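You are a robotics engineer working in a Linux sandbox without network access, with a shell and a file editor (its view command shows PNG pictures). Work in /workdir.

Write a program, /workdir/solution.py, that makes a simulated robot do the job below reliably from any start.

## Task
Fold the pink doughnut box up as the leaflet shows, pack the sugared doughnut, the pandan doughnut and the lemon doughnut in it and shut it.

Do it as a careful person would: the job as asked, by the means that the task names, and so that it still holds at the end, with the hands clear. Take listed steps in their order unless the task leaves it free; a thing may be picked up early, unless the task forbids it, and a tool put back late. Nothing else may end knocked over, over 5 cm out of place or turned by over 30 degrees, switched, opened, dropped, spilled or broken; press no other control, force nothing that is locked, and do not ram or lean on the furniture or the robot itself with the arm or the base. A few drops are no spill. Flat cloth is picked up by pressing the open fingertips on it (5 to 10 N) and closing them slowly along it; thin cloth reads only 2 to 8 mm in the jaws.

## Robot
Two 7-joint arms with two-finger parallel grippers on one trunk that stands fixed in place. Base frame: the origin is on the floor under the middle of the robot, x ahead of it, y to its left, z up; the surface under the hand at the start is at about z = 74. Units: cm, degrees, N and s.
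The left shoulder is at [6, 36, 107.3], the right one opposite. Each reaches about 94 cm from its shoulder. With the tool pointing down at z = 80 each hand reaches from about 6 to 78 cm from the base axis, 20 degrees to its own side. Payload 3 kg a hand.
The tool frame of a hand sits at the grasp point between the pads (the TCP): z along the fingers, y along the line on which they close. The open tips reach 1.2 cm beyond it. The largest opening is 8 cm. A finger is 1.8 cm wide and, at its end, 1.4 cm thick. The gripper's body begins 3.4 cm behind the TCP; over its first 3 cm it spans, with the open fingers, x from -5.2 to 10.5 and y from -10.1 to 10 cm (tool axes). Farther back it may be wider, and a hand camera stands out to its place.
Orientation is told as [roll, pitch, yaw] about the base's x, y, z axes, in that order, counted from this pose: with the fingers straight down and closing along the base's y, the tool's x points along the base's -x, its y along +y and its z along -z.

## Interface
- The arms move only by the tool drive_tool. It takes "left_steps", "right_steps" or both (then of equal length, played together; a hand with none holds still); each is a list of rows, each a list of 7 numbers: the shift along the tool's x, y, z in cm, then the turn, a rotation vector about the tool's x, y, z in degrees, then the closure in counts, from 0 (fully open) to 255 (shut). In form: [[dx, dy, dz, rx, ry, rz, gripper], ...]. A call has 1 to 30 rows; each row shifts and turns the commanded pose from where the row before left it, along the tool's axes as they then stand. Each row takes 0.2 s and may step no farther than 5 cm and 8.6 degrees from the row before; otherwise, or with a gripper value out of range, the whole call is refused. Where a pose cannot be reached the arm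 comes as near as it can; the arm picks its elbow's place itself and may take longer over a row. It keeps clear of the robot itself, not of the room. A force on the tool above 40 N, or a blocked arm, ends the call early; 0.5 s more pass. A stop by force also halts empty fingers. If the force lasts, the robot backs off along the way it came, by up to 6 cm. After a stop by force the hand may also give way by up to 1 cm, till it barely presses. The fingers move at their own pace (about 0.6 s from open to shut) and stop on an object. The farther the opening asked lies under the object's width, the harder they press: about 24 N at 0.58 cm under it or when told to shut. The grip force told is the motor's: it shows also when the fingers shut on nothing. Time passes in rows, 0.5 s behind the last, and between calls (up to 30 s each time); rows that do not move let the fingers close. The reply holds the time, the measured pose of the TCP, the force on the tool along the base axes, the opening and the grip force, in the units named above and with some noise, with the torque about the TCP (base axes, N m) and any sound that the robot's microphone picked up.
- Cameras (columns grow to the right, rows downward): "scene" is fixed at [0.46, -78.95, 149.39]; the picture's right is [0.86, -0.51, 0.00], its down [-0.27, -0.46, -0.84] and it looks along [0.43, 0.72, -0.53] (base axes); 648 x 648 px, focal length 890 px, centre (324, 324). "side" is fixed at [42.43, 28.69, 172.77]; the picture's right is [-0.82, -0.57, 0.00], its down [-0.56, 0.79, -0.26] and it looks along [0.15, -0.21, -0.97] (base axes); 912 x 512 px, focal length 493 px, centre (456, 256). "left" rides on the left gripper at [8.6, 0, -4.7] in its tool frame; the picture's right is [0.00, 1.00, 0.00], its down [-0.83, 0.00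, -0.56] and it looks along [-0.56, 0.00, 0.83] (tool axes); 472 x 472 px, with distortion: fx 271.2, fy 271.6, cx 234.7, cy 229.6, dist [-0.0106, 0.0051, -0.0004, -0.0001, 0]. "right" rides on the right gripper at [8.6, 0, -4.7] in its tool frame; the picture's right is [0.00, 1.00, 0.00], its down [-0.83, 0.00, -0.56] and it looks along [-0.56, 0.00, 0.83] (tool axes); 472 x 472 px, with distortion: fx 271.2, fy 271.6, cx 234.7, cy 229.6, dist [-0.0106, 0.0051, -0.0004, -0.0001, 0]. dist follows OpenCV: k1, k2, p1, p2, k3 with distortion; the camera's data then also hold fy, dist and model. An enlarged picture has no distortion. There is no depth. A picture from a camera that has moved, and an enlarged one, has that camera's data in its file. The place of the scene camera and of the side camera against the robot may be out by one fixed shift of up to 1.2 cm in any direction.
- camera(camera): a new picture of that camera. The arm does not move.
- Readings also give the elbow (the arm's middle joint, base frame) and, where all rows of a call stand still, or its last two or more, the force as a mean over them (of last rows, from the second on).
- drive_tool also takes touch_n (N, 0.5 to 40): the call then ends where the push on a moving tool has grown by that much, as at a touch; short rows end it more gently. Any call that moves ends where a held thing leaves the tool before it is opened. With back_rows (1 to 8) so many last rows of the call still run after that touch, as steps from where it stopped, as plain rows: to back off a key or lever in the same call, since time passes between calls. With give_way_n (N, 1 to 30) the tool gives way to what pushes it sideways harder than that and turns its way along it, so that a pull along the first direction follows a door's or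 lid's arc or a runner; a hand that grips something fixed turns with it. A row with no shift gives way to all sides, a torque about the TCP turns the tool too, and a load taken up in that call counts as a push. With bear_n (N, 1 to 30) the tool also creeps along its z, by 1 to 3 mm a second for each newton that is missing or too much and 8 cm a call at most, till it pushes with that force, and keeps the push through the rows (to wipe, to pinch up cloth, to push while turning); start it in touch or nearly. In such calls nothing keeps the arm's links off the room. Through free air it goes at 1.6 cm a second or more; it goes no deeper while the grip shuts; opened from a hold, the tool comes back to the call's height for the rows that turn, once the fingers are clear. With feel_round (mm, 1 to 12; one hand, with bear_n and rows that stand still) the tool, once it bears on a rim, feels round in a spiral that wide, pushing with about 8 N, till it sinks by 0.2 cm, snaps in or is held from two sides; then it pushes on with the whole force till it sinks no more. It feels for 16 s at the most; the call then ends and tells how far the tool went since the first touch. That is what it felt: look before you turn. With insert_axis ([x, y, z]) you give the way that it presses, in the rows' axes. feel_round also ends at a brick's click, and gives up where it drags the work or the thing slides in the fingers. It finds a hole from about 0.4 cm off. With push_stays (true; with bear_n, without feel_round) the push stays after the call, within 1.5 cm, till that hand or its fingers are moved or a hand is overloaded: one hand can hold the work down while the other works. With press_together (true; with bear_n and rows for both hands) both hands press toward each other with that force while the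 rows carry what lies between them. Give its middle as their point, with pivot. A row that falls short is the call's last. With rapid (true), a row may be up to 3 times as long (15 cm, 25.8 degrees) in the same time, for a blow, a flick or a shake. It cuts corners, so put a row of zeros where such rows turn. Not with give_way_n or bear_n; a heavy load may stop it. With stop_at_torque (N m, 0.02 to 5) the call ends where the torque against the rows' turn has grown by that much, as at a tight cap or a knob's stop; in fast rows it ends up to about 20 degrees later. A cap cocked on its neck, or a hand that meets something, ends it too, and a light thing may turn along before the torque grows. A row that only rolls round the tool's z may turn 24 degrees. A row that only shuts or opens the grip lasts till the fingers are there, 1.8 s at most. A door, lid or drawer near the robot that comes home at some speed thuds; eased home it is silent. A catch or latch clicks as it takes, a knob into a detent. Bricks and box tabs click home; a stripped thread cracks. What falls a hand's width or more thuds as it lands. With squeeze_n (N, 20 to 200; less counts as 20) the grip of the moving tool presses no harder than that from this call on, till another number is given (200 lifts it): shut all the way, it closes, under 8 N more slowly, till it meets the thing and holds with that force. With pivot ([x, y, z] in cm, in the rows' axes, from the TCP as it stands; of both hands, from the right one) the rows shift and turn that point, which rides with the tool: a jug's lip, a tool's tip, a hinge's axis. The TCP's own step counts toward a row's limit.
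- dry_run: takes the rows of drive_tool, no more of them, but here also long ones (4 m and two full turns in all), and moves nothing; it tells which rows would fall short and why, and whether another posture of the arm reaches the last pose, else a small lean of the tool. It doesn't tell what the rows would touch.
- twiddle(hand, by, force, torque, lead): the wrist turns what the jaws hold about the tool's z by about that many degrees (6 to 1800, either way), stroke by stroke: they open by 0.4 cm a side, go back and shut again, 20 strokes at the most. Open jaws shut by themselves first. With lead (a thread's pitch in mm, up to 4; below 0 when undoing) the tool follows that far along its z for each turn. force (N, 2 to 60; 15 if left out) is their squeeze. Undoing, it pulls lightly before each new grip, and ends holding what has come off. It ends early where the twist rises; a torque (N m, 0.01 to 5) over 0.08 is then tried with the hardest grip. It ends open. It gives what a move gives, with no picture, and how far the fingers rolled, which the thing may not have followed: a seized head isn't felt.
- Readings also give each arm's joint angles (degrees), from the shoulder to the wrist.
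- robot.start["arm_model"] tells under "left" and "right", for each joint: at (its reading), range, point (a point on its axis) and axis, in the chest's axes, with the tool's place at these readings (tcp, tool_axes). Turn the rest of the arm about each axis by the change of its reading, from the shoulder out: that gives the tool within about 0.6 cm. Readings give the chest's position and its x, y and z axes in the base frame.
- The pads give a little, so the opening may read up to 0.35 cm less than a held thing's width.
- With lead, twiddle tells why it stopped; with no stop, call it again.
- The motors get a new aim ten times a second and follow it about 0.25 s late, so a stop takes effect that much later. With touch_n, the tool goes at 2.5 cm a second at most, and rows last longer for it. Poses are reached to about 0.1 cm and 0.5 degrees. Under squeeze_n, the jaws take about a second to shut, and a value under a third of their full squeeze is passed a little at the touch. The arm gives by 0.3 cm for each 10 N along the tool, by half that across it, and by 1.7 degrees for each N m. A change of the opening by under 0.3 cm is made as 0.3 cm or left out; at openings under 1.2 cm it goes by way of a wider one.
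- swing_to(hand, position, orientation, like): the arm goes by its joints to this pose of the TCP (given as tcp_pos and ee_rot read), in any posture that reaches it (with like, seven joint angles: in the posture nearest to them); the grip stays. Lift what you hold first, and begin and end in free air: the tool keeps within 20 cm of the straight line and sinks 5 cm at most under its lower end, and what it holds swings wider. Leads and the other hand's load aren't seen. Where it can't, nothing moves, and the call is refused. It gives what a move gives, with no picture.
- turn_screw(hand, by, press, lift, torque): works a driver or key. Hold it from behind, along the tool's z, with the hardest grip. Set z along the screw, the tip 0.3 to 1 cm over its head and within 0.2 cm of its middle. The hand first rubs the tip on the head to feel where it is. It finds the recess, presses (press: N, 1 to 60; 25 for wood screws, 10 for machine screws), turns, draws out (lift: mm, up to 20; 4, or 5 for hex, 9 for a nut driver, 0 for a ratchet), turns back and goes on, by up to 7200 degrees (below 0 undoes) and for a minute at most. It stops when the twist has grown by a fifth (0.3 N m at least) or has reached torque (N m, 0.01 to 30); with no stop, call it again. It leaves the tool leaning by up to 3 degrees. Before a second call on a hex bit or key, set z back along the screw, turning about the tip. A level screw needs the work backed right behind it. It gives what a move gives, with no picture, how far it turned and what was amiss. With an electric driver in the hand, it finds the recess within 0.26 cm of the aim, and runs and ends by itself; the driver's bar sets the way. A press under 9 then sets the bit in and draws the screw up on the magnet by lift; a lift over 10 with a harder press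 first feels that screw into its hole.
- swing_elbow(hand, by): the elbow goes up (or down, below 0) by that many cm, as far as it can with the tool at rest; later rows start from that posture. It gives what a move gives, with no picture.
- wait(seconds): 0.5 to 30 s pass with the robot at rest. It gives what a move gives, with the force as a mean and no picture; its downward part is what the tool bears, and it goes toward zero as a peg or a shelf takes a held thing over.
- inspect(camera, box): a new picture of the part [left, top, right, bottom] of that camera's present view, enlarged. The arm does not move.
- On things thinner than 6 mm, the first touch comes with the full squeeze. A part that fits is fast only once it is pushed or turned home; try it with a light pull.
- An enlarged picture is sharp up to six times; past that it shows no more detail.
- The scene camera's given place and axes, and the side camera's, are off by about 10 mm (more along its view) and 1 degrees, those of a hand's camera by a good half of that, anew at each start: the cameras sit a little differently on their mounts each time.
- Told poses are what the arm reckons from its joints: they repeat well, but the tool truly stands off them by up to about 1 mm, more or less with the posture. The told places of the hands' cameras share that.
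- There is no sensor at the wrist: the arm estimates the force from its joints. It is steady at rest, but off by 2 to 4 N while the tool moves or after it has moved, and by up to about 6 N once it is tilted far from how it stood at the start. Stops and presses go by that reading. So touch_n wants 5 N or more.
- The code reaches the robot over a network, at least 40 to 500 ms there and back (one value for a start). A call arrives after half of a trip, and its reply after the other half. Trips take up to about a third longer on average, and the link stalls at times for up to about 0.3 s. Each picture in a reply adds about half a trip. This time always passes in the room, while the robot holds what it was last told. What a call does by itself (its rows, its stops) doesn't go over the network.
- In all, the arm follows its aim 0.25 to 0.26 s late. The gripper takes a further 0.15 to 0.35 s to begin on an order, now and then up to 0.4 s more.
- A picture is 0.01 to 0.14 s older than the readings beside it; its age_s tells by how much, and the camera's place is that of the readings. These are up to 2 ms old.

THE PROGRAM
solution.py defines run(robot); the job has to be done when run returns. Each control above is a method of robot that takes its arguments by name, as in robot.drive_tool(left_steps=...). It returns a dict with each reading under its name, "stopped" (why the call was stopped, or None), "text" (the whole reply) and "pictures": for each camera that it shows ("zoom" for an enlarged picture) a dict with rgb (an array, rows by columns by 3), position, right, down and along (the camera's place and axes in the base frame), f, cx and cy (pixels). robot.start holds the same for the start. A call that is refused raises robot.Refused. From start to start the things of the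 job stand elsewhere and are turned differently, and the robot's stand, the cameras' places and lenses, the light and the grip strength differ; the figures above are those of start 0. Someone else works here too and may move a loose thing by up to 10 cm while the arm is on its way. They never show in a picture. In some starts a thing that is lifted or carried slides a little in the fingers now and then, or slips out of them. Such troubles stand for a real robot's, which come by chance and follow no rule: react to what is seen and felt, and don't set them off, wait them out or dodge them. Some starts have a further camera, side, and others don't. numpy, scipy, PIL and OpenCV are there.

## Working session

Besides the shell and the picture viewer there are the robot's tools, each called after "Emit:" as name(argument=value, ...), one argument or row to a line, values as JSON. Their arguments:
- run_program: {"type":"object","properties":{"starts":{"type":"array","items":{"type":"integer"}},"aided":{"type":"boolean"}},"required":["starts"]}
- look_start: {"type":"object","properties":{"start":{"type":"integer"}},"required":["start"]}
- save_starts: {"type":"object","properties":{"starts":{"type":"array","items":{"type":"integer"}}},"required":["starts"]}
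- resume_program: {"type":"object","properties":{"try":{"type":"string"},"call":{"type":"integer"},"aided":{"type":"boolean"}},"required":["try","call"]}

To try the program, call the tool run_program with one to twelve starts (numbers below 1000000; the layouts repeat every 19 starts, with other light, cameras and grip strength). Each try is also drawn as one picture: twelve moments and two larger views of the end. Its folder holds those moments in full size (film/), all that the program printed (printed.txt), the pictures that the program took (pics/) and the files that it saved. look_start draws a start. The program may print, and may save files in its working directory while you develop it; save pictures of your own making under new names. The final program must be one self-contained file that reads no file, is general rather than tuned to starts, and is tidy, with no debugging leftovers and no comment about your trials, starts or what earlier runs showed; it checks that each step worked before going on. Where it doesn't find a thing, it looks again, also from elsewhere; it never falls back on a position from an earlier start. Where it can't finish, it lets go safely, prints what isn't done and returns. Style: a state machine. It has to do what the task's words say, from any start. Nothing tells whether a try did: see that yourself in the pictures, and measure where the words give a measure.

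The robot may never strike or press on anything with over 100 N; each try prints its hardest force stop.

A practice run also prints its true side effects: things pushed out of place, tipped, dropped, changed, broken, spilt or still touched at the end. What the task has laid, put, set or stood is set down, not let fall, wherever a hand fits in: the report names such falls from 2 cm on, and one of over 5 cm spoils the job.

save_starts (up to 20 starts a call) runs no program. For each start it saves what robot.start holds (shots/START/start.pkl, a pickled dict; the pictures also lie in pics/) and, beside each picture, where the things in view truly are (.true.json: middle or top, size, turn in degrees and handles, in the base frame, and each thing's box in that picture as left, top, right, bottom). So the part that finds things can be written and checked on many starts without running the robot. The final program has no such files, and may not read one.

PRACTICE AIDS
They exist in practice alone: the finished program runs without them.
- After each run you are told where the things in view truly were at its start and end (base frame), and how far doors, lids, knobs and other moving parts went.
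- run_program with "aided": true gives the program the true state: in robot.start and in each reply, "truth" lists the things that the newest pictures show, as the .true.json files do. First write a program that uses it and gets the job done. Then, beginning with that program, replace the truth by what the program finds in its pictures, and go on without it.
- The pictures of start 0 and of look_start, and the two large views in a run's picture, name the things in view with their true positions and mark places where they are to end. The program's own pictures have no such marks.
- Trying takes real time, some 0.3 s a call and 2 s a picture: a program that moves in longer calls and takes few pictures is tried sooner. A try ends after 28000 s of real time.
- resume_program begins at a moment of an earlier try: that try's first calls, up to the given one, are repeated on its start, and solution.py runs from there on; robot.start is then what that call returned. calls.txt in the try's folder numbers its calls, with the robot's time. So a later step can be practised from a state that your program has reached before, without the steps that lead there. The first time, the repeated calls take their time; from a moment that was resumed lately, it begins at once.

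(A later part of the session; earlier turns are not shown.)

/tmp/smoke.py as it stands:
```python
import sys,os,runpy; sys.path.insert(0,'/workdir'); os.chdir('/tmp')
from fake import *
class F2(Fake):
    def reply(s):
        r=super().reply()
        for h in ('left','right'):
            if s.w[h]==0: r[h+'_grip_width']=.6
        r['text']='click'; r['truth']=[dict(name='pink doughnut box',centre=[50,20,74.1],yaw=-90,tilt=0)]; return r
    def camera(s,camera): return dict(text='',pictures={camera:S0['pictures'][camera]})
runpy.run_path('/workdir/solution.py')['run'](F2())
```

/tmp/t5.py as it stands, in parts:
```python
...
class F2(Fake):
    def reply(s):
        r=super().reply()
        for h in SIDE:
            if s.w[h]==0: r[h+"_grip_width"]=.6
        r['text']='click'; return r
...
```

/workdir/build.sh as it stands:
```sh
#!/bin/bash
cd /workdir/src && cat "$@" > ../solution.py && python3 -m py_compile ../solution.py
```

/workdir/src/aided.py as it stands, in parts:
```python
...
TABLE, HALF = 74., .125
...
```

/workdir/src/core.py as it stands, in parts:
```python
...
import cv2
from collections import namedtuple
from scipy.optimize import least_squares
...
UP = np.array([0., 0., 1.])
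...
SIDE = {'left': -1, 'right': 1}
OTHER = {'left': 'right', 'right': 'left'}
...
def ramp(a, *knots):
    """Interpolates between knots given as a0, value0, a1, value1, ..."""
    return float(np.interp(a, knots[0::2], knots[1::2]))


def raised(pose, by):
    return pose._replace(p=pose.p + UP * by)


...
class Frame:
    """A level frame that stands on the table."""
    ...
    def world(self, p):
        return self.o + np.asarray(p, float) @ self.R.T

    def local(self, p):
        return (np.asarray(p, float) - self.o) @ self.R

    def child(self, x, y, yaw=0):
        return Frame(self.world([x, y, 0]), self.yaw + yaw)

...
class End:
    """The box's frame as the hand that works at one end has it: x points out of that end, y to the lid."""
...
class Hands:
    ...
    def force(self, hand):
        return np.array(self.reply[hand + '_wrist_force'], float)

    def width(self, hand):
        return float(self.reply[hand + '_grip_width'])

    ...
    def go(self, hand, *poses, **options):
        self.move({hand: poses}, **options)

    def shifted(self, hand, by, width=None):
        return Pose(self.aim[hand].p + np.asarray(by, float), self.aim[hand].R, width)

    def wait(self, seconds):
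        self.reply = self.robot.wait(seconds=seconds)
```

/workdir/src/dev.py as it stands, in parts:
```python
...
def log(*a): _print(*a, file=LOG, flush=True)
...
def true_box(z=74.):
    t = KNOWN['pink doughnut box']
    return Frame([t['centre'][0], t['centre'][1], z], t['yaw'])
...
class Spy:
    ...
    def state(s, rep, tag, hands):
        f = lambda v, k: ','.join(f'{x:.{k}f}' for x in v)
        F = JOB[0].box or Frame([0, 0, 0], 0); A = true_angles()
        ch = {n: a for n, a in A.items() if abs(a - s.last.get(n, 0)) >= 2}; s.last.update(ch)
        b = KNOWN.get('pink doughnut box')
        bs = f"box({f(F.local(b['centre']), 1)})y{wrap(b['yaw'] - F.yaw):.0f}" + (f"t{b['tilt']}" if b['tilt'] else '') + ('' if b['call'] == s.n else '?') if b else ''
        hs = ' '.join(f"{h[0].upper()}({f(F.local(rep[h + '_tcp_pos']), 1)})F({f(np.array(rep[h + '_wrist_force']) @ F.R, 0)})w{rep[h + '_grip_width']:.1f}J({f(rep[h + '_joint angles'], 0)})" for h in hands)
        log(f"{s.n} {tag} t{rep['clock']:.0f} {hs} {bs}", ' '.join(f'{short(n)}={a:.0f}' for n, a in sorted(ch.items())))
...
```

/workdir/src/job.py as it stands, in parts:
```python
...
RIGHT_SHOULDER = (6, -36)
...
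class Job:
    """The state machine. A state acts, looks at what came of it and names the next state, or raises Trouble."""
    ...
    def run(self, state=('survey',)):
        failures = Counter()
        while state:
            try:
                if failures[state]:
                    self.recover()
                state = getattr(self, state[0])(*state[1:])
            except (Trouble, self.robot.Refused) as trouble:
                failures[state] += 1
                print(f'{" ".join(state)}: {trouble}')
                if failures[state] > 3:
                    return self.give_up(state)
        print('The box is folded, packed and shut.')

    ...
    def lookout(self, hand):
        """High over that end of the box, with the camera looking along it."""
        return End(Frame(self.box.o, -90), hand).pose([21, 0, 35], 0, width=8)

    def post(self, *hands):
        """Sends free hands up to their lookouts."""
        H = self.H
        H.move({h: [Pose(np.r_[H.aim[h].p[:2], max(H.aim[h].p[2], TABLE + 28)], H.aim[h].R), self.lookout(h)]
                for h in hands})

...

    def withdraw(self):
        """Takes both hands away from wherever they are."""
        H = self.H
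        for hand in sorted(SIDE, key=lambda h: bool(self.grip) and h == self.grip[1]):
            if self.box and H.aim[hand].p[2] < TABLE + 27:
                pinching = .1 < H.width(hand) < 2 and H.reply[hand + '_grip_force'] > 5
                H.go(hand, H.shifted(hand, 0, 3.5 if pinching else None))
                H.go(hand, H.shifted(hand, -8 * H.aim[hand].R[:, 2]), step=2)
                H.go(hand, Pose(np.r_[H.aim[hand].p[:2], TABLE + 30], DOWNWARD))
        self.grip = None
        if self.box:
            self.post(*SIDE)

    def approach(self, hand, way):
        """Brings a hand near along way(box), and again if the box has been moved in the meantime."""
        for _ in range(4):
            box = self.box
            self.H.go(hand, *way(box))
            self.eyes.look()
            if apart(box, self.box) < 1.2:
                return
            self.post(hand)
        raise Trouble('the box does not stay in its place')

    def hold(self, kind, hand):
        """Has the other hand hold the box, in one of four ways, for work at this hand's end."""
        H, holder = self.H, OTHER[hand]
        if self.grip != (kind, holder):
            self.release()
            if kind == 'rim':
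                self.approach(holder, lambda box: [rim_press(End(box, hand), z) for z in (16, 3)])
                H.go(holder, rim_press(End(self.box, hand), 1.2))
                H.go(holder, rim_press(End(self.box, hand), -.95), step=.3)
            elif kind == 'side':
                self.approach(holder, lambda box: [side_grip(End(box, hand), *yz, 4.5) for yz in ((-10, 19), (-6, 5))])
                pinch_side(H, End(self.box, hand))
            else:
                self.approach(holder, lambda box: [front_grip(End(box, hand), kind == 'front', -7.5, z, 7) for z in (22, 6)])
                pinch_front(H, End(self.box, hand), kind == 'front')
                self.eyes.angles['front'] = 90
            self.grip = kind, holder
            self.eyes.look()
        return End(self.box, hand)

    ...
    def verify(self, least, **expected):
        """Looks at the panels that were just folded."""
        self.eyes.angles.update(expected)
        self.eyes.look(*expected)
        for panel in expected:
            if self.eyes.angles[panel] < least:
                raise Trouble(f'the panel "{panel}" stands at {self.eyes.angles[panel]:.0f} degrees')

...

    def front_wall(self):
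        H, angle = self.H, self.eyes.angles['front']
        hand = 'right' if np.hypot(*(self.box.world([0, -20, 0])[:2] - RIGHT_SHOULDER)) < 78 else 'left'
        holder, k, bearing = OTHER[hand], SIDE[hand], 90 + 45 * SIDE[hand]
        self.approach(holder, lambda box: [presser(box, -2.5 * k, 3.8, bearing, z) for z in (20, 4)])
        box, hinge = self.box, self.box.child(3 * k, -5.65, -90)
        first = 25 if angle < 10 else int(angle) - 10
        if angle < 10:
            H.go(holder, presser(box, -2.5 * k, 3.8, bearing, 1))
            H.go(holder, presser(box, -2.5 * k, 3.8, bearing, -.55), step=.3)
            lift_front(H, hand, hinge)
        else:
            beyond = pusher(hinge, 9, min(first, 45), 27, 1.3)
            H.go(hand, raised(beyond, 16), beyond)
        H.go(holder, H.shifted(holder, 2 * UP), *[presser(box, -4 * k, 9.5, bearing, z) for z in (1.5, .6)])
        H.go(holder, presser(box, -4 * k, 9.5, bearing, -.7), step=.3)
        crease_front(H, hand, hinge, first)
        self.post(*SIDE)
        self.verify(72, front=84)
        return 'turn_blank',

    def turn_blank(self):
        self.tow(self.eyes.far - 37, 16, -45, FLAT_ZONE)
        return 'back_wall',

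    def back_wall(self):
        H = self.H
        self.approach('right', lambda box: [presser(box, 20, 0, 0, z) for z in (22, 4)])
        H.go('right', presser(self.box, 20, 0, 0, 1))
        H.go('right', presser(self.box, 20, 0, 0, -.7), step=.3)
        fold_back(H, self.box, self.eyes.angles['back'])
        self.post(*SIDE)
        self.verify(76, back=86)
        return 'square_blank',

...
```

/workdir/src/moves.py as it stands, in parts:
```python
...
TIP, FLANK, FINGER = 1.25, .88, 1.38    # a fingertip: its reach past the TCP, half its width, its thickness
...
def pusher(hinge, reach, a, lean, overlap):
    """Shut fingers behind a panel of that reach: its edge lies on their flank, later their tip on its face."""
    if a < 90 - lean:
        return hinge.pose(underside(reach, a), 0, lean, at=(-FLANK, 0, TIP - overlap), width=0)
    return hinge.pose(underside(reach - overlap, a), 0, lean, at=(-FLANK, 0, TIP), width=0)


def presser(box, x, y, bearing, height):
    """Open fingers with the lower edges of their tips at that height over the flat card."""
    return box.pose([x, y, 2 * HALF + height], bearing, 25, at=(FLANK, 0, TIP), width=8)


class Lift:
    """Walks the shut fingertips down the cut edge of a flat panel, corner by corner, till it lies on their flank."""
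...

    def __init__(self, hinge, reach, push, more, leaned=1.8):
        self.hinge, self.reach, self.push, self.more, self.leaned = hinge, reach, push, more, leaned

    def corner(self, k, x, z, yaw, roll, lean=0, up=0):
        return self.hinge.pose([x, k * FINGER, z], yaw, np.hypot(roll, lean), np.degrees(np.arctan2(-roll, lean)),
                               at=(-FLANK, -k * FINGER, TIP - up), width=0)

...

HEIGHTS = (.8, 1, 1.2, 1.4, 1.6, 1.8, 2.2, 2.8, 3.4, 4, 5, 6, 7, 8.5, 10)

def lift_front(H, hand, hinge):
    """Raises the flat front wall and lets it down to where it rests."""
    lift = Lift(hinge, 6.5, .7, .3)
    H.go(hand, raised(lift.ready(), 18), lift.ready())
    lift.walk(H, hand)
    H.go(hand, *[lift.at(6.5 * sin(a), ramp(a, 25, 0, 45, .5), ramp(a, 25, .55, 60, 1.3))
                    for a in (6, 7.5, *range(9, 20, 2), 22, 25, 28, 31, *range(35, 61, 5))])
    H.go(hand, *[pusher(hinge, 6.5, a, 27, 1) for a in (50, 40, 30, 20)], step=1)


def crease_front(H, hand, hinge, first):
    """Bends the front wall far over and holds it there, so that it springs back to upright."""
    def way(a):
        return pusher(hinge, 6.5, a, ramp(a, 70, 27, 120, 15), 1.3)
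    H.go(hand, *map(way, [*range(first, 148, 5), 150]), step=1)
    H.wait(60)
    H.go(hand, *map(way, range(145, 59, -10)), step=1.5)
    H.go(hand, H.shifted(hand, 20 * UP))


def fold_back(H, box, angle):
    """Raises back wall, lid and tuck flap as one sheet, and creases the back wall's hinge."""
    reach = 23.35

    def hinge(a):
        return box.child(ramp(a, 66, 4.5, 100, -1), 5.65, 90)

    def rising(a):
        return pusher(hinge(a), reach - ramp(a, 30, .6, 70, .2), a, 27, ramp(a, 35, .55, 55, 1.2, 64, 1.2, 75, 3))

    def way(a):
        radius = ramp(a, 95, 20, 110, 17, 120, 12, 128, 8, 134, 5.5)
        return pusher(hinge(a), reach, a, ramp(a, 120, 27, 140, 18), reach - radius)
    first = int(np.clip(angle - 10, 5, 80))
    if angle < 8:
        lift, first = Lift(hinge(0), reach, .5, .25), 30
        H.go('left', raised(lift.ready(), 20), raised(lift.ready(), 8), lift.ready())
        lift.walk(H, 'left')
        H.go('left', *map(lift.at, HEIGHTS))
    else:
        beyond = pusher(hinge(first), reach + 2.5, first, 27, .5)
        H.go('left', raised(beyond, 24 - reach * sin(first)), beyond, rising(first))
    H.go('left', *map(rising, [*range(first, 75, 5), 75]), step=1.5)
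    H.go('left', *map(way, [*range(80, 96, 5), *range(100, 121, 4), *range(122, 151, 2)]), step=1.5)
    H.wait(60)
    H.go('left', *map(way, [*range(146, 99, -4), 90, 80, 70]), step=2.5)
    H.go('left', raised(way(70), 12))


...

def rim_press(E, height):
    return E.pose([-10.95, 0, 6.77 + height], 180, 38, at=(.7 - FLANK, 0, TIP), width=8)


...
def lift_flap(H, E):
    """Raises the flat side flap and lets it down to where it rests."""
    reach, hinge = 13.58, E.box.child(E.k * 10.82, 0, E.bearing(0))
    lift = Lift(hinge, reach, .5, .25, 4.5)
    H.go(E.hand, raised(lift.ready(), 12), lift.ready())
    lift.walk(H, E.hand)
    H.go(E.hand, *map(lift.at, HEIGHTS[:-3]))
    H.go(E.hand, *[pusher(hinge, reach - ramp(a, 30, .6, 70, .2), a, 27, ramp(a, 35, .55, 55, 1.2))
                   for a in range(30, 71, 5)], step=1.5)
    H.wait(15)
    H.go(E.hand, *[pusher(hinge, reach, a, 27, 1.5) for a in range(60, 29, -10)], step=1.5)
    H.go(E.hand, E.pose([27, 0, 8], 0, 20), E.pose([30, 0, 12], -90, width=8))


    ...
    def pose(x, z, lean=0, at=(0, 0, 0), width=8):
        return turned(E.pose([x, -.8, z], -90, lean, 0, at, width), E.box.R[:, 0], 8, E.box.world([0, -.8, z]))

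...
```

```bash
cd /workdir; for r in 023 026 027 031 033 034 035 038 040 041 043 045 049; do echo "-- $r"; grep -E "^[0-9]+ (hold|push|walk|up) |^   !" runs/${r}_start5/log.txt | cut -c1-150 | head -8; done; for s in 4 11; do echo == $s;  grep -A1 -E "walk" runs/065_start$s/log.txt | cut -c1-170 | head -14; done
```

```text
-- 023
3 hold t10 L(-2.4,-0.0,1.8)e(0.1,-0.0,0.5)F(-1,-5,16) R(3.2,-14.0,1.6)e(0.1,-0.1,-0.1)F(1,1,1) box(0.0,0.0,0.1)y0t0 
4 push t13 L(-2.5,0.2,1.8)e(0.0,0.2,0.5)F(-1,-1,14) R(3.3,-12.8,1.3)e(0.1,-0.4,0.0)F(2,-8,5) box(0.0,0.2,0.1)y1t0 
6 walk t17 L(-2.5,0.2,1.8)e(0.0,0.2,0.5)F(-1,1,13) R(2.8,-12.7,1.6)e(0.2,-0.3,-0.1)F(5,-6,-1) box(0.0,0.3,0.1)y1t0 front=4
-- 026
6 push t207 L(1.9,29.6,1.3)e(0.1,0.3,0.1)F(-2,9,1) R(0.1,-5.8,3.8)e(0.1,-0.1,-0.1)F(-2,-7,3) box(0.1,-0.4,0.2)y0t0 front=92 LfrontE=-30 RfrontE=-30
8 walk t211 L(2.5,29.5,1.8)e(0.1,0.3,0.1)F(-1,7,-0) R(0.0,-5.9,3.8)e(0.0,-0.2,-0.1)F(-2,-7,2) box(0.0,-0.4,0.2)y0t0 back=1 front=92 LfrontE=-30 lid=1 
14 hold t223 L(2.1,27.7,7.1)e(0.1,-0.1,-0.0)F(-2,-0,-2) R(21.1,0.2,1.7)e(0.1,0.2,0.5)F(-2,-4,13) box(-0.0,-1.0,0.8)y1t2 back=11 front=89 lid=8 RfrontE
   ! 17 left hand out of reach, approached as far as the arm can: row 13 (row 13: the arm would meet the other arm; short by 0.9 cm and 1.0 degrees)
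-- 027
6 push t207 L(-0.1,29.6,1.3)e(0.1,0.3,0.1)F(-2,10,1) R(0.1,-5.9,3.8)e(0.1,-0.2,-0.1)F(-1,-8,4) box(0.1,-0.4,0.1)y0t0 front=92 LfrontE=-30 RfrontE=-30
8 walk t211 L(0.5,29.6,1.8)e(0.1,0.3,0.1)F(-1,6,-0) R(0.0,-5.9,3.8)e(0.0,-0.2,-0.1)F(-1,-8,3) box(0.0,-0.4,0.1)y0t0 back=1 front=92 LfrontE=-30 lid=1 
14 hold t222 L(0.1,27.6,7.2)e(0.1,-0.1,0.0)F(-1,0,-1) R(21.1,0.1,1.7)e(0.1,0.1,0.5)F(-1,-5,14) box(2.3,-2.1,0.2)y5t0 front=89 Lwing=1 RfrontE=-30 tuck
-- 031
3 hold t9 L(-2.3,-0.1,1.8)e(-0.0,0.0,0.3)F(-1,-2,9) R(3.1,-14.3,3.7)e(0.0,-0.0,-0.0)F(2,0,-1) box(0.0,0.0,0.1)y0t0 
5 push t15 L(-2.4,-0.0,1.8)e(-0.1,0.2,0.3)F(-2,2,9) R(3.2,-12.8,1.3)e(0.0,-0.4,0.1)F(3,-10,4) box(0.0,0.2,0.1)y1t0 
7 walk t18 L(-2.3,0.0,1.8)e(-0.0,0.2,0.3)F(-3,3,8) R(2.7,-12.5,1.5)e(0.2,-0.1,-0.1)F(4,-6,0) box(0.0,0.5,0.1)y2t0 front=4
8 up t23 L(-2.3,0.0,1.8)e(-0.0,0.2,0.3)F(-2,3,8) R(3.0,-9.5,5.4)e(-0.0,-0.3,0.0)F(-1,-5,0) box(-0.2,1.2,0.1)y4t0 front=52
23 hold t127 L(-0.1,31.0,3.9)e(0.1,-0.0,0.1)F(-1,-1,1) R(-0.1,2.4,1.8)e(-0.1,-0.1,0.5)F(-1,-2,10) box(0.0,0.0,0.2)y0t0 front=81 LfrontE=-1 RfrontE=-1
25 push t133 L(-0.1,29.6,1.4)e(0.1,0.2,0.2)F(-1,6,0) R(-0.1,2.4,1.8)e(-0.1,-0.1,0.5)F(-1,-2,10) box(0.0,-0.3,0.2)y0t0 front=84 LfrontE=-1 RfrontE=-1
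27 walk t136 L(0.4,29.5,1.8)e(0.0,0.0,0.1)F(-3,2,1) R(-0.0,2.4,1.7)e(-0.0,-0.1,0.3)F(1,-4,9) box(-0.0,-0.4,0.1)y0t0 back=1 front=90 LfrontE=-1 lid=1 R
37 hold t168 L(0.0,20.7,16.1)e(0.0,-0.1,0.1)F(-2,0,-1) R(20.4,-0.1,1.6)e(0.0,-0.1,0.5)F(-2,-3,13) box(0.0,-2.0,0.2)y1t0 back=31 front=81 lid=20 Rfront
-- 033
23 hold t131 L(0.1,31.0,4.0)e(0.2,-0.1,0.2)F(-1,-1,-1) R(-0.0,3.0,1.7)e(-0.0,-0.2,0.4)F(0,-1,6) box(0.0,0.0,0.1)y0t0 front=2
25 push t136 L(-0.0,29.6,1.6)e(0.1,0.2,0.4)F(-3,4,0) R(-0.1,2.9,1.7)e(-0.1,-0.3,0.4)F(0,-4,7) box(-0.0,-0.4,0.1)y0t0 front=2 lid=0
27 walk t140 L(0.6,29.4,2.0)e(0.2,-0.0,0.3)F(-2,2,1) R(-0.1,2.9,1.7)e(-0.1,-0.2,0.4)F(0,-3,7) box(-0.0,-0.6,0.1)y0t0 back=1 front=2 lid=1
28 up t143 L(0.2,27.1,10.6)e(0.2,-0.1,0.2)F(-2,0,0) R(-0.1,2.9,1.7)e(-0.1,-0.2,0.4)F(-0,-2,6) box(-0.0,-0.8,0.1)y0t0 back=16 front=2 lid=13 tuck=4
   ! 35 right hand out of reach, approached as far as the arm can: row 4 (row 4: the arm would meet the other arm; short by 3.7 cm and 0.0 degrees)
-- 034
3 hold t9 L(-2.3,3.7,1.8)e(-0.0,0.1,0.6)F(-1,-6,14) R(3.2,-14.3,3.7)e(0.0,-0.1,-0.0)F(2,-0,-2) box(0.0,0.0,0.1)y0t0 
5 push t15 L(-2.3,3.8,1.8)e(-0.0,0.2,0.6)F(-2,-1,12) R(3.1,-12.9,1.3)e(-0.0,-0.4,0.1)F(2,-9,4) box(0.0,0.1,0.1)y0t0 
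6 walk t18 L(-2.4,4.0,1.8)e(-0.1,0.4,0.5)F(-2,4,11) R(2.8,-12.6,1.5)e(0.2,-0.4,-0.1)F(6,-10,2) box(0.0,0.4,0.1)y1t0 front=5
7 up t22 L(-2.4,4.0,1.8)e(-0.1,0.4,0.5)F(-3,5,11) R(3.0,-9.4,5.3)e(-0.0,-0.3,-0.0)F(-1,-5,-1) box(0.0,0.8,0.1)y2t0 front=56
   ! 26 stopped in row 6 (right hand): the force on the tool passed its limit at 40 N (the readings are from after the stop); the commanded pose is no
-- 035
22 hold t127 L(4.3,31.1,3.8)e(-0.1,-0.0,0.1)F(-1,-1,1) R(19.7,0.0,1.8)e(-0.0,0.0,0.8)F(-1,-9,20) box(-0.0,0.1,0.2)y1t0 front=85 RfrontE=-1
24 push t132 L(4.2,29.9,1.3)e(-0.2,0.3,0.1)F(-6,10,-0) R(19.7,0.0,1.8)e(-0.0,0.0,0.8)F(-0,-9,20) box(0.0,0.0,0.2)y1t0 front=85 RfrontE=-1 Rinner=0 Rto
25 walk t135 L(4.6,29.8,1.8)e(-0.4,0.4,0.1)F(-8,11,1) R(19.8,0.0,1.8)e(0.0,0.0,0.7)F(0,-10,21) box(0.1,-0.1,0.2)y1t0 back=1 front=85 lid=2 RfrontE=-1 
26 up t139 L(4.5,27.1,10.6)e(-0.0,-0.0,0.1)F(-1,3,-1) R(19.8,0.0,1.8)e(0.1,0.0,0.8)F(1,-10,20) box(0.1,-0.3,0.2)y2t0 back=16 front=85 lid=14 RfrontE=-
   ! 42 right hand out of reach, approached as far as the arm can: row 8 (row 8: the arm would meet the other arm; short by 3.6 cm and 0.0 degrees)
-- 038
3 push t341 R(25.2,0.3,1.3)e(0.2,0.1,0.1)F(8,2,4) box(-0.1,0.0,0.2)y1t0 back=76 front=90 LbackE=-1 LfrontE=-1 RbackE=78 RfrontE=93
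4 walk t344 R(25.0,-0.3,1.6)e(0.3,0.1,-0.1)F(7,3,-1) box(-0.2,-0.1,0.1)y0t0 back=76 front=90 LbackE=-1 LfrontE=-1 RbackE=78 RfrontE=93 Rinner=1 Router
5 up t347 R(23.3,0.0,6.4)e(-0.0,0.0,0.0)F(4,-0,-1) box(-0.2,0.0,0.1)y1t0 back=76 front=90 LbackE=-1 LfrontE=-1 RbackE=78 RfrontE=93 Rinner=11 Router=1
   ! 18 stopped in row 3 (right hand): the held thing left the tool; the commanded pose is now the measured one
-- 040
8 push t352 R(25.1,0.2,1.3)e(0.2,0.1,0.1)F(7,-0,3) box(-0.2,0.2,0.2)y1t0 back=87 LbackE=-1 LfrontE=-1 RbackE=78 RfrontE=93
9 walk t355 R(24.9,-0.4,1.6)e(0.2,0.0,-0.1)F(6,-2,-1) box(-0.4,0.1,0.2)y0t0 back=87 LfrontE=-1 RbackE=78 RfrontE=93 Rinner=1 Rtop=1
10 up t358 R(23.3,0.0,6.5)e(-0.0,0.0,0.1)F(3,-0,0) box(-0.2,0.0,0.2)y0t0 LfrontE=-1 RbackE=78 RfrontE=93 Rinner=14 Router=14 Rtop=15
   ! 22 stopped in row 5 (right hand): the force on the tool passed its limit at 45 N (the readings are from after the stop); the commanded pose is no
   ! 23 stopped in row 7 (right hand): the force on the tool passed its limit at 42 N (the readings are from after the stop); the commanded pose is no
   ! 25 stopped in row 3 (right hand): the force on the tool passed its limit at 42 N (the readings are from after the stop); the commanded pose is no
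   ! 26 stopped in row 9 (right hand): the force on the tool passed its limit at 44 N (the readings are from after the stop); the commanded pose is no
   ! 27 stopped in row 8 (right hand): the force on the tool passed its limit at 44 N (the readings are from after the stop); the commanded pose is no
-- 041
3 push t352 R(25.2,0.2,1.3)e(0.2,0.0,0.1)F(9,-1,5) box(-0.2,0.0,0.2)y-1t0 back=87 LbackE=-2 LfrontE=-1 RbackE=78 RfrontE=93
4 walk t355 R(24.9,-0.4,1.5)e(0.1,-0.0,-0.1)F(6,-1,1) box(-0.4,0.0,0.2)y-1t0 back=87 LbackE=-1 LfrontE=-1 RbackE=78 RfrontE=93 Rinner=1 Router=1 Rtop=
5 up t358 R(23.4,-0.0,6.3)e(-0.0,-0.0,-0.1)F(3,-0,0) box(-0.2,0.0,0.2)y-1t0 LbackE=-1 LfrontE=-1 RbackE=78 RfrontE=93 Rinner=14 Router=14 Rtop=14
-- 043
23 push t522 L(-25.1,-0.2,1.3)e(-0.2,-0.0,0.1)F(-5,-1,0) box(0.1,-0.1,0.1)y0t0 back=88 front=90 LbackE=76 RbackE=90 RfrontE=90 Rinner=96 Router=90 Rto
24 walk t525 L(-24.9,0.4,1.8)e(-0.2,-0.0,0.1)F(-7,-1,1) box(0.2,-0.1,0.1)y0t0 back=88 front=90 LbackE=76 Linner=2 Louter=2 Ltop=2 RbackE=90 RfrontE=90
25 up t528 L(-23.4,-0.1,6.5)e(-0.1,-0.1,0.0)F(-5,-0,0) box(0.2,-0.1,0.2)y0t0 back=88 front=90 LbackE=76 Linner=12 Louter=16 Ltop=13 RbackE=90 RfrontE=
-- 045
58 push t438 L(-25.0,-0.1,1.3)e(-0.0,0.0,0.1)F(-7,-2,-0) box(0.2,-0.1,0.1)y0t0 back=87 front=90 LbackE=84 RbackE=83 RfrontE=94
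59 walk t441 L(-24.8,0.6,1.7)e(-0.0,0.2,0.1)F(-7,-1,1) box(0.3,-0.0,0.1)y-1t0 back=86 front=90 LbackE=84 Linner=2 Louter=1 Ltop=2 RbackE=83 RfrontE=94
60 up t444 L(-23.2,-0.0,6.5)e(0.2,-0.1,0.1)F(-3,-2,-0) box(0.2,-0.0,0.1)y-1t0 back=86 front=90 LbackE=84 LfrontE=90 Linner=13 Louter=16 Ltop=14 RbackE
   ! 73 stopped in row 3 (left hand): the held thing left the tool; the commanded pose is now the measured one
-- 049
10 push t539 R(25.2,0.3,1.3)e(0.3,0.1,0.1)F(5,2,1) box(-0.1,0.1,0.2)y0t0 back=88 front=90 LfrontE=90 Linner=91 Louter=90 Ltop=88 RbackE=83
11 walk t542 R(25.0,-0.3,1.7)e(0.3,0.1,-0.0)F(7,2,-0) box(-0.2,0.1,0.2)y0t0 back=88 front=90 LfrontE=90 Linner=91 Louter=90 Ltop=88 RbackE=83 Rinner=2
12 up t545 R(23.5,0.1,6.5)e(0.1,0.1,0.0)F(1,0,-0) box(-0.2,0.1,0.2)y0t0 back=88 front=90 LfrontE=90 Linner=91 Louter=90 Ltop=88 RbackE=83 RfrontE=94 R
   ! 33 heard: click, click
== 4
46 front_wall/lift_front/walk t69 R(3.0,-13.8,1.8)F(1,0,0)w0.0J(48,34,14,125,-20,23,54) box(0.0,0.0,0.1)y0 
47 front_wall/lift_front/walk t72 R(3.1,-12.9,1.3)F(3,-8,3)w0.0J(48,36,14,123,-20,24,53) box(0.1,0.2,0.1)y0 
48 front_wall/lift_front/walk t73 R(3.0,-12.8,1.3)F(-1,0,-0)w0.0J(49,36,13,122,-20,25,54) box(-0.1,0.4,0.1)y0 
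   ! 48 stopped in row 2 (left hand): the force on the tool passed its limit at 40 N (the readings are from after the stop); the commanded pose is now the measured one
--
64 front_wall/lift_front/walk t99 R(3.2,-13.8,1.7)F(0,1,-2)w0.0J(50,34,12,124,-17,23,51) box(0.0,0.0,0.1)y0 
65 front_wall/lift_front/walk t103 R(3.3,-12.8,1.3)F(-1,1,0)w0.0J(50,36,12,123,-17,23,50) box(-0.1,0.3,0.1)y1 
   ! 65 stopped in row 12 (left hand): the force on the tool passed its limit at 40 N (the readings are from after the stop); the commanded pose is now the measured one
== 11
16 front_wall/lift_front/walk t18 R(3.1,-13.8,1.8)F(-3,1,-0)w0.0J(32,58,19,80,-23,46,-26) box(0.0,0.0,0.1)y0 
17 front_wall/lift_front/walk t21 R(3.3,-12.8,1.3)F(-1,-1,-0)w0.0J(33,60,19,76,-23,48,-26) box(0.0,0.4,0.1)y1 
   ! 17 stopped in row 12 (left hand): the force on the tool passed its limit at 40 N (the readings are from after the stop); the commanded pose is now the measured one
--
33 front_wall/lift_front/walk t45 R(3.0,-13.8,1.7)F(-2,-0,-1)w0.0J(34,58,16,78,-19,46,-29) box(0.0,0.0,0.1)y0 
34 front_wall/lift_front/walk t48 R(3.3,-12.8,1.3)F(-0,1,-1)w0.0J(35,60,16,74,-19,48,-29) box(0.0,0.3,0.1)y1 
   ! 34 stopped in row 12 (left hand): the force on the tool passed its limit at 40 N (the readings are from after the stop); the commanded pose is now the measured one
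--
50 front_wall/lift_front/walk t71 R(3.1,-13.8,1.7)F(1,1,0)w0.0J(36,59,14,76,-16,47,-32) box(0.0,0.0,0.1)y0 
51 front_wall/lift_front/walk t74 R(3.3,-12.9,1.2)F(0,-7,2)w0.0J(37,61,13,73,-16,48,-32) box(0.1,0.2,0.1)y0 
52 front_wall/lift_front/walk t75 R(3.2,-12.8,1.3)F(-1,-1,-1)w0.0J(38,60,12,74,-17,47,-30) box(-0.0,0.5,0.2)y0 
   ! 52 stopped in row 3 (left hand): the force on the tool passed its limit at 40 N (the readings are from after the stop); the commanded pose is now the measured one
--
68 front_wall/lift_front/walk t99 R(3.2,-13.9,1.7)F(-2,-0,-1)w0.0J(38,59,11,75,-13,47,-33) box(0.0,0.0,0.1)y0 
```

```bash
cd /workdir; sed -n '14,19p' runs/065_start2/calls.txt | cut -c1-420; grep -B1 -A0 "lift_front t" runs/065_start11/log.txt runs/065_start4/log.txt | cut -c1-170 | head; grep -A3 -E "^[0-9]+ front_wall t" runs/065_start0/log.txt | sed -n '8,40p' | cut -c1-170
```

```text
14 17.1 s drive_tool
15 21.4 s drive_tool
16 23.3 s drive_tool
17 26.6 s drive_tool
18 27.6 s drive_tool
19 29.2 s drive_tool
runs/065_start11/log.txt-14 front_wall t14 L(-2.3,3.6,1.7)F(-2,-2,14)w8.0J(9,28,-6,134,84,24,-136) box(0.0,0.0,0.1)y0 
runs/065_start11/log.txt:15 front_wall/lift_front t16 R(3.1,-14.1,4.0)F(-2,-1,1)w0.0J(31,55,20,82,-23,47,-26) box(0.0,0.0,0.1)y0 
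--
runs/065_start11/log.txt-31 front_wall t41 L(-2.3,3.5,1.8)F(-3,-3,18)w8.0J(16,29,-13,134,87,26,-136) box(0.0,0.0,0.1)y0 
runs/065_start11/log.txt:32 front_wall/lift_front t43 R(3.1,-14.2,3.9)F(-3,-1,0)w0.0J(34,55,16,81,-19,47,-30) box(0.0,0.0,0.1)y0 
--
runs/065_start11/log.txt-48 front_wall t67 L(-2.2,3.6,1.7)F(-4,-2,18)w8.0J(23,30,-21,134,89,30,-136) box(0.0,0.0,0.1)y0 
runs/065_start11/log.txt:49 front_wall/lift_front t70 R(3.2,-14.2,3.7)F(-2,-0,1)w0.0J(36,56,14,79,-16,48,-32) box(0.0,0.0,0.1)y0 
--
runs/065_start11/log.txt-66 front_wall t95 L(-2.3,3.6,1.7)F(-3,-3,19)w8.0J(31,33,-30,134,92,34,-136) box(0.0,0.0,0.1)y0 
31 front_wall t40 R(2.1,3.6,1.9)F(4,2,12)w8.0J(38,56,14,91,13,14,-50) box(-0.1,0.1,0.1)y0 
32 front_wall/lift_front t43 L(-2.8,-14.2,3.8)F(2,-1,-0)w0.0J(15,18,-14,152,25,11,-68) box(-0.1,0.1,0.1)y0 
33 front_wall/lift_front/walk t45 L(-2.8,-13.8,1.6)F(2,0,-1)w0.0J(12,23,-10,151,29,8,-70) box(-0.1,0.1,0.1)y0 
34 front_wall/lift_front/walk t48 L(-2.9,-12.8,1.3)F(1,-8,4)w0.0J(13,24,-10,149,28,8,-69) box(-0.2,0.3,0.1)y-1 
--
38 front_wall t58 R(3.7,9.3,2.4)F(-1,2,0)w8.0J(32,52,17,98,16,13,-57) box(-0.2,0.6,0.1)y-2 
39 front_wall t60 R(3.6,9.3,1.8)F(2,1,14)w8.0J(31,53,17,97,16,13,-57) box(-0.2,0.5,0.2)y-2 
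40 front_wall/crease_front t66 L(-3.0,-2.4,4.2)F(5,-4,10)w0.0J(-4,24,15,142,47,6,-91) box(-0.4,0.8,0.1)y-2 front=140 LfrontE=-8 RfrontE=-8
PRINT front_wall: 60 is not a number from 0.5 to 30
41 recover/withdraw t67 L(-3.0,-2.4,4.2)F(5,-3,9)w0.0J(-4,24,15,142,47,6,-91) box(-0.4,0.8,0.1)y-2 LfrontE=-11 RfrontE=-11
```

```bash
cd /workdir; cat > src/exp.py <<'EOF'
def run(robot):
    spy = Spy(robot); job = Job(spy); JOB.append(job); H = job.H
    box = job.eyes.box = Frame([40, 4.53, 74], -85); log(true_box().o, true_box().yaw); box = job.eyes.box = true_box()
    lift = Lift(box.child(3, -5.65, -90), 6.5, .7, .3)
    def show(t): r = H.reply; log('   ', t, 'L', box.local(r['left_tcp_pos']), np.array(r['left_wrist_force']) @ box.R, np.array(r['left_torque']) @ box.R, r['left_grip_width'], r['left_grip_force'])
    show('start')
    try:
        H.go('right', lift.corner(1, 7.1, -.03, lift.YAW, 0), lift.corner(1, 6.5, -.03, lift.YAW, 0), step=.15)
        for x in np.arange(6.35, 5.2, -.15):
            H.go('right', lift.corner(1, x, -.03, lift.YAW, 0)); show(x)
    except Trouble as t:
        log(H.reply['text']); show('stop')
EOF
./build.sh core.py aided.py moves.py job.py dev.py exp.py
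```

```text
(no output)
```

Emit:
resume_program(
  try="065_start2",
  call=16,
  aided=true,
)

```text
start 2: the program ran to its end; ended at 32 s after 7 calls; force stops 1, the hardest at 40 N; side effects: donut box is still touched; donut box back is still touched; picture: runs/066_start2/film.png
truly, at the start (base frame, cm): pink doughnut box middle [40.0, 4.5, 74.1], turned -85.0 degrees; sugared doughnut middle [48.2, -31.3, 76.3], turned -24.0 degrees; pink doughnut box inside top [40.4, 4.6, 74.3], turned -85.0 degrees; pandan doughnut middle [51.9, -23.3, 76.3], turned -24.0 degrees; lemon doughnut middle [55.5, -15.2, 76.3], turned -24.0 degrees; pink doughnut box back wall middle [48.9, 5.4, 74.1], turned to -0.0 degrees (shut 90.0, open 0.0); pink doughnut box lid middle [57.6, 6.2, 74.1], turned to -0.0 degrees (shut 90.0, open 0.0); pink doughnut box left back ear middle [47.5, 18.3, 74.1], turned to 0.0 degrees (shut 90.0, open 0.0); pink doughnut box right back ear middle [49.9, -7.6, 74.1], turned to 0.0 degrees (shut 90.0, open 0.0); pink doughnut box left lid wing middle [56.4, 18.3, 74.1], turned to 0.0 degrees (shut 90.0, open 0.0); pink doughnut box left outer wall middle [38.6, 18.6, 74.1], turned to -0.0 degrees (shut 90.0, open 0.0); pink doughnut box right lid wing middle [58.7, -5.8, 74.1], turned to 0.0 degrees (shut 90.0, open 0.0); pink doughnut box right outer wall middle [41.3, -9.5, 74.1], turned to -0.0 degrees (shut 90.0, open 0.0); pink doughnut box front wall middle [31.1, 3.7, 74.1], turned to 0.0 degrees (shut 90.0, open 0.0); pink doughnut box tuck flap middle [65.9, 7.0, 74.1], turned to -0.0 degrees (shut 90.0, open 0.0); pink doughnut box left wall top middle [38.3, 22.1, 74.1], turned to 0.0 degrees (shut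 90.0, open 0.0)
truly, at the end (base frame, cm): pink doughnut box middle [40.5, 4.6, 74.1], turned -84.0 degrees; sugared doughnut middle [48.3, -31.3, 76.3], turned -25.0 degrees; pink doughnut box inside top [40.9, 4.7, 74.3], turned -84.0 degrees; pandan doughnut middle [51.9, -23.3, 76.3], turned -25.0 degrees; lemon doughnut middle [55.5, -15.3, 76.3], turned -24.0 degrees; pink doughnut box front wall middle [31.7, 3.6, 74.2], turned to 0.0 degrees (shut 90.0, open 0.0); pink doughnut box back wall middle [49.4, 5.6, 74.1], turned to 0.0 degrees (shut 90.0, open 0.0); pink doughnut box right front ear middle [33.3, -9.3, 74.2], turned to 0.0 degrees (shut 90.0, open 0.0); pink doughnut box left back ear middle [47.8, 18.5, 74.2], turned to 0.0 degrees (shut 90.0, open 0.0); pink doughnut box left outer wall middle [39.0, 18.6, 74.2], turned to 0.0 degrees (shut 90.0, open 0.0); pink doughnut box lid middle [58.1, 6.6, 74.2], turned to 0.0 degrees (shut 90.0, open 0.0); pink doughnut box left wall top middle [38.6, 22.2, 74.2], turned to -0.0 degrees (shut 90.0, open 0.0); pink doughnut box right back ear middle [50.7, -7.3, 74.2], turned to 0.2 degrees (shut 90.0, open 0.0); pink doughnut box left front ear middle [30.4, 16.6, 74.2], turned to 0.0 degrees (shut 90.0, open 0.0); pink doughnut box right outer wall middle [42.1, -9.4, 74.2], turned to 0.1 degrees (shut 90.0, open 0.0); pink doughnut box left lid wing middle [56.8, 18.6, 74.2], turned to 0.0 degrees (shut 90.0, open 0.0)
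truly, parts that move: pink doughnut box back wall turns from 90 (shut) to 0 (open) degrees: -0 at the start, -0 to -0 on the way, 0 at the end; pink doughnut box lid turns from 90 (shut) to 0 (open) degrees: -0 at the start, -0 to -0 on the way, 0 at the end; pink doughnut box left back ear turns from 90 (shut) to 0 (open) degrees: 0 at the start, 0 to 0 on the way, 0 at the end; pink doughnut box right back ear turns from 90 (shut) to 0 (open) degrees: 0 at the start, 0 to 0.2 on the way, 0.2 at the end; pink doughnut box left lid wing turns from 90 (shut) to 0 (open) degrees: 0 at the start, 0 to 0 on the way, 0 at the end; pink doughnut box left outer wall turns from 90 (shut) to 0 (open) degrees: -0 at the start, -0 to -0 on the way, 0 at the end; pink doughnut box right lid wing turns from 90 (shut) to 0 (open) degrees: 0 at the start, 0 to 0 on the way, 0 at the end; pink doughnut box right outer wall turns from 90 (shut) to 0 (open) degrees: -0 at the start, -0 to 0.1 on the way, 0.1 at the end
```

```bash
cd /workdir; ./lg 260
```

```text
[40.   4.5 74. ] -85.0
    start L [-2.35  3.62  1.79] [-2.71 -5.69 18.8 ] [-0.    0.08 -0.01] 8.0 0.0
1  t26 R(3.1,-13.3,1.2)F(-1,-3,2)w0.0J(32,26,19,146,-44,12,79) box(0.0,0.0,0.1)y0 
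2  t26 R(3.1,-13.1,1.2)F(0,-2,2)w0.0J(32,26,19,146,-44,12,79) box(0.0,0.0,0.1)y1 
    6.35 L [-2.35  3.65  1.79] [-2.06 -5.14 18.7 ] [0.03 0.13 0.01] 8.0 0.1
3  t28 R(3.2,-13.0,1.2)F(1,-4,1)w0.0J(32,26,19,146,-44,12,79) box(0.0,0.1,0.1)y1 
    6.199999999999999 L [-2.35  3.68  1.81] [-1.48 -4.29 18.  ] [0.04 0.14 0.14] 8.0 0.0
4  t28 R(3.2,-13.0,1.2)F(3,-7,2)w0.0J(31,26,20,146,-43,12,78) box(0.0,0.1,0.1)y1 
    6.049999999999999 L [-2.35  3.7   1.81] [-1.19 -3.31 17.3 ] [0.03 0.14 0.03] 8.0 0.0
5  t29 R(3.1,-12.9,1.2)F(1,-9,2)w0.0J(31,26,20,146,-43,13,78) box(0.0,0.2,0.1)y1 
    5.899999999999999 L [-2.34  3.76  1.8 ] [-0.38 -0.87 16.3 ] [ 0.    0.14 -0.02] 8.0 0.1
6  t30 R(3.1,-12.9,1.2)F(3,-14,6)w0.0J(30,26,20,146,-43,13,77) box(0.0,0.2,0.1)y1 
    5.749999999999998 L [-2.34  3.77  1.8 ] [-0.36 -0.67 16.3 ] [0.02 0.13 0.02] 8.0 0.0
7  t32 R(3.2,-12.7,1.2)F(1,-0,2)w0.0J(31,26,20,146,-43,13,78) box(-0.1,0.5,0.1)y1 
   ! 7 stopped in row 1 (left hand): the force on the tool passed its limit at 40 N (the readings are from after the stop); the commanded pose is now the measured one
clock: 31.7
left_tcp_pos: [43.59, 7.16, 75.83]
left_ee_rot: [0.0, -24.8, -129.9]
left_wrist_force: [-1.7, 0.4, 2.7]
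left_torque: [-0.06, 0.05, -0.08]
left_grip_width: 7.98
left_grip_force: 0.0
left_joint angles: [63.3, 32.4, -28.8, 131.3, 67.2, 43.9, -151.6]
left_elbow: [19.91, 17.21, 130.09]
right_tcp_pos: [27.61, 0.21, 75.23]
right_ee_rot: [-0.1, 0.4, 13.2]
right_wrist_force: [-0.1, -0.8, 1.9]
right_torque: [-0.05, 0.09, 0.06]
right_grip_width: 0.0
right_grip_force: 22.6
right_joint angles: [30.6, 26.4, 20.0, 145.9, -42.7, 12.8, 77.5]
right_elbow: [22.59, -22.9, 132.21]
right joints allow a turn about the tool's z of: [120.0, -300.0]
chest position: [0.02, 0.01, 107.32]
chest axes: [[1.0, 0.0, 0.0], [0.0, 1.0, 0.0], [0.0, 0.0, 1.0]]
stops so far: 1, the hardest at 40 N
stopped in row 1 (left hand): the force on the tool passed its limit at 40 N (the readings are from after the stop); the commanded pose is now the measured one
    stop L [-2.34  3.81  1.83] [-0.55 -1.66  2.7 ] [-0.06 -0.06 -0.08] 7.98 0.0
```

```bash
cd /workdir && python3 - <<'EOF'
p='src/core.py'; s=open(p).read()
s=s.replace('''        self.reply = self.robot.wait(seconds=seconds)
''','''        for start in np.arange(0, seconds, 30):
            self.reply = self.robot.wait(seconds=float(min(30, seconds - start)))

    def press(self, hand, pose, force):
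        """Comes down on the pose from just above it and bears on with about that force."""
        self.go(hand, raised(pose, .8))
        idle = self.force(hand)[2]
        self.go(hand, raised(pose, -force / 45), step=.3)
        missing = force - (self.force(hand)[2] - idle)
        self.go(hand, self.shifted(hand, -UP * np.clip(missing / 35, -.3, .4)), step=.15)
''')
open(p,'w').write(s)
p='src/moves.py'; s=open(p).read()
old=s[s.index('    def __init__(self, hinge, reach, push'):s.index('HEIGHTS =')]
new='''    def __init__(self, hinge, reach, leaned=1.8):
        self.hinge, self.reach, self.leaned, self.push = hinge, reach, leaned, 0.

    def corner(self, k, x, z, yaw, roll, lean=0, up=0):
        return self.hinge.pose([x, k * FINGER, z], yaw, np.hypot(roll, lean), np.degrees(np.arctan2(-roll, lean)),
                               at=(-FLANK, -k * FINGER, TIP - up), width=0)

    def ready(self):
        return self.corner(1, self.reach + 1.2, 2.5, self.YAW, 0)

    def feel_edge(self, H, hand):
        """Finds the table, then slides along just over it till the card's edge pushes back."""
        def skim(x, z):
            H.go(hand, self.corner(1, x, z, self.YAW, 0), step=.15)
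            return H.pose(hand).p[2] - H.aim[hand].p[2], H.force(hand) @ self.hinge.R[:, 0]
        H.go(hand, self.corner(1, self.reach + 1.2, .4, self.YAW, 0), step=.4)
        table = np.clip(skim(self.reach + 1.2, -.25)[0] - .25, -.15, .15)
        skim(self.reach + 1.2, table + .1)
        lag, idle = skim(self.reach + .6, table + .03)
        for self.push in np.arange(-.15, 1.3, .15):
            if skim(self.reach - self.push, table + .03 - np.clip(lag, -.1, .1))[1] > idle + 5:
                break

    def walk(self, H, hand):
        self.feel_edge(H, hand)
        near, top = self.reach - self.push, self.STEP + .2
        self.push += .15
        H.go(hand, self.corner(1, near - .05, top, self.YAW, self.ROLL), self.corner(1, near - .1, top, 0, self.ROLL),
             self.corner(-1, near - .15, .2, -self.YAW, self.ROLL), step=.2, turn=3)

    def at(self, height, ease=0., overlap=STEP):
        x = np.sqrt(self.reach ** 2 - height ** 2) - self.push + ease
        k = ramp(height, .7, 1, 1.4, 0)
        return self.corner(-1, x, height + .2, -self.YAW * k, self.ROLL * k,
                           ramp(height, .6, 0, self.leaned, 27), overlap)


'''
s=s.replace(old,new)
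s=s.replace('''    lift = Lift(hinge, 6.5, .7, .3)
    H.go(hand, raised(lift.ready(), 18), lift.ready())
''','''    lift = Lift(hinge, 6.5)
    H.go(hand, raised(lift.ready(), 3), lift.ready())
''')
s=s.replace('Lift(hinge(0), reach, .5, .25)','Lift(hinge(0), reach)').replace('Lift(hinge, reach, .5, .25, 4.5)','Lift(hinge, reach, 4.5)')
s=s.replace('''    H.go(hand, *map(way, range(145, 59, -10)), step=1.5)
    H.go(hand, H.shifted(hand, 20 * UP))
''','''    H.go(hand, *map(way, range(145, 59, -10)), step=1.5)
    H.go(hand, H.shifted(hand, 5 * UP))
''')
s=s.replace('def presser(box, x, y, bearing, height):','def presser(box, x, y, bearing, height=0.):').replace('def rim_press(E, height):','def rim_press(E, height=0.):')
open(p,'w').write(s)
p='src/job.py'; s=open(p).read()
old=s[s.index('    def front_wall(self)'):s.index('    def turn_blank')]
new='''    def front_wall(self):
        H, angle = self.H, self.eyes.angles['front']
        hand = 'right' if np.hypot(*(self.box.world([0, -20, 0])[:2] - RIGHT_SHOULDER)) < 78 else 'left'
        holder, k, bearing = OTHER[hand], SIDE[hand], 90 + 45 * SIDE[hand]
        self.approach(holder, lambda box: [presser(box, -2.5 * k, 3.8, bearing, z) for z in (20, 4)])
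        box, hinge = self.box, self.box.child(3 * k, -5.65, -90)
        way_in = [End(box, hand).pose(p, -90, width=0) for p in ([24, -12, 22], [14, -16, 11])]
        first = 25 if angle < 10 else int(angle) - 10
        if angle < 10:
            H.press(holder, presser(box, -2.5 * k, 3.8, bearing), 18)
            H.go(hand, *way_in)
            lift_front(H, hand, hinge)
        H.go(holder, H.shifted(holder, 2 * UP), presser(box, -4 * k, 9.5, bearing, 1.5))
        H.press(holder, presser(box, -4 * k, 9.5, bearing), 18)
        if angle >= 10:
            H.go(hand, *way_in, pusher(hinge, 9, min(first, 45), 27, 1.3))
        crease_front(H, hand, hinge, first)
        H.go(hand, *way_in[::-1])
        self.post(*SIDE)
        self.verify(72, front=84)
        return 'turn_blank',

'''
s=s.replace(old,new)
s=s.replace('''        H.go('right', presser(self.box, 20, 0, 0, 1))
        H.go('right', presser(self.box, 20, 0, 0, -.7), step=.3)
''','''        H.press('right', presser(self.box, 20, 0, 0), 20)
''')
s=s.replace('''                H.go(holder, rim_press(End(self.box, hand), 1.2))
                H.go(holder, rim_press(End(self.box, hand), -.95), step=.3)
''','''                H.press(holder, rim_press(End(self.box, hand)), 22)
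''')
old=s[s.index('    def withdraw(self)'):s.index('    def approach')]
new='''    def withdraw(self):
        """Takes both hands away from wherever they are; one that is hemmed in gets a second turn."""
        H, waiting = self.H, sorted(SIDE, key=lambda h: bool(self.grip) and h == self.grip[1])
        self.grip = None
        for hand in waiting:
            pinching = .1 < H.width(hand) < 2 and H.reply[hand + '_grip_force'] > 5
            if self.box and H.aim[hand].p[2] < TABLE + 27:
                with suppress(Trouble):
                    H.go(hand, H.shifted(hand, 0, 3.5 if pinching else None))
                    H.go(hand, H.shifted(hand, -8 * H.aim[hand].R[:, 2]), step=2)
        for hand in 2 * waiting if self.box else ():
            with suppress(Trouble):
                H.go(hand, H.shifted(hand, max(0, TABLE + 28 - H.aim[hand].p[2]) * UP + [0, -6 * SIDE[hand], 0]),
                     self.lookout(hand))
                waiting = [h for h in waiting if h != hand]
            if not waiting:
                break

'''
s=s.replace(old,new)
s=s.replace('failures[state] > 3','failures[state] > 4')
open(p,'w').write(s)
p='src/core.py'; s=open(p).read()
s=s.replace('from collections import namedtuple','from collections import Counter, namedtuple\nfrom contextlib import suppress')
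open(p,'w').write(s)
EOF
sed -i '/^from collections import Counter/d' src/aided.py
python3 - <<'EOF'
p='/tmp/smoke.py'; s=open(p).read()
s=s.replace("yaw=-90,tilt=0)]","yaw=-90,tilt=0)]+[dict(name=n+' doughnut',centre=[50,-10-9*i,76.3]) for i,n in enumerate(('lemon','pandan','sugared'))]")
s=s.replace("    def camera(","    def wait(s,seconds):\n        assert .5<=seconds<=30; return super().wait(seconds)\n    def camera(")
open(p,'w').write(s)
p='/workdir/src/dev.py'; s=open(p).read()
s=s.replace("({f(F.local(rep[h + '_tcp_pos']), 1)})F","({f(F.local(rep[h + '_tcp_pos']), 2 if 'lift' in tag or 'feel' in tag else 1)})F")
open(p,'w').write(s)
EOF
./build.sh core.py aided.py moves.py job.py dev.py && python3 /tmp/smoke.py | tail -2; python3 /tmp/t5.py "range(19)" | cut -c1-250
```

```text
turn_blank: the box has not come along
Not done: turn_blank and all that comes after it.
0 [51. 20.] to ['[38. 13.]', '[45. 20.]']
1 [49.  23.5] to ['[32. 16.]', '[43. 23.]']
2 [50.5 20. ] to ['[33. 12.]', '[45. 20.]']
3 [50. 20.] to ['[33. 12.]', '[44. 20.]']
4 [48.5 20. ] to ['[31. 25.]', '[43. 20.]', '[43. 27.]']
5 [50. 20.] to ['[37. 18.]', '[44. 20.]', '[45. 26.]']
6 [50. 20.] to ['[38. 20.]', '[44. 20.]', '[45. 28.]']
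7 [50. 22.] to ['[37. 25.]', '[44. 22.]', '[45. 35.]']
8 [49.5 20. ] to ['[32. 15.]', '[44. 20.]']
9 [50. 20.] to ['[44. 20.]', '[45. 26.]', '[48. 19.]']
10 [50. 20.] to ['[43. 18.]', '[44. 20.]', '[45. 25.]']
11 [50. 26.] front_wall R:r72 SHORT3.7 | front_wall/post R:r72 SHORT4.2 | to ['[41. 28.]', '[44. 26.]', '[45. 37.]'] | tuck/fold_tuck L:r43 SHORT5.8 j6m0 jump43 | tuck/post L:r44 SHORT10.5 j6m0 | shut/shut_lid L:r55 SHORT10.2 j6m0 | shut/post L:r42 S
12 [49.5 23. ] to ['[32. 20.]', '[44. 23.]']
13 [50.5 20. ] to ['[33. 12.]', '[45. 20.]'] | pack R:r58 SHORT15.0 j1m0 | shut/post R:r59 SHORT8.0 j1m0
14 [51. 23.] to ['[37. 12.]', '[45. 23.]'] | tuck/fold_tuck L:r44 SHORT4.3 j6m0 jump33
15 [51. 20.] to ['[37. 12.]', '[45. 20.]']
16 [50. 20.] to ['[33. 25.]', '[44. 20.]', '[44. 28.]']
17 [51. 20.] to ['[38. 16.]', '[45. 20.]']
18 [50. 20.] to ['[38. 22.]', '[44. 20.]', '[45. 31.]']
```

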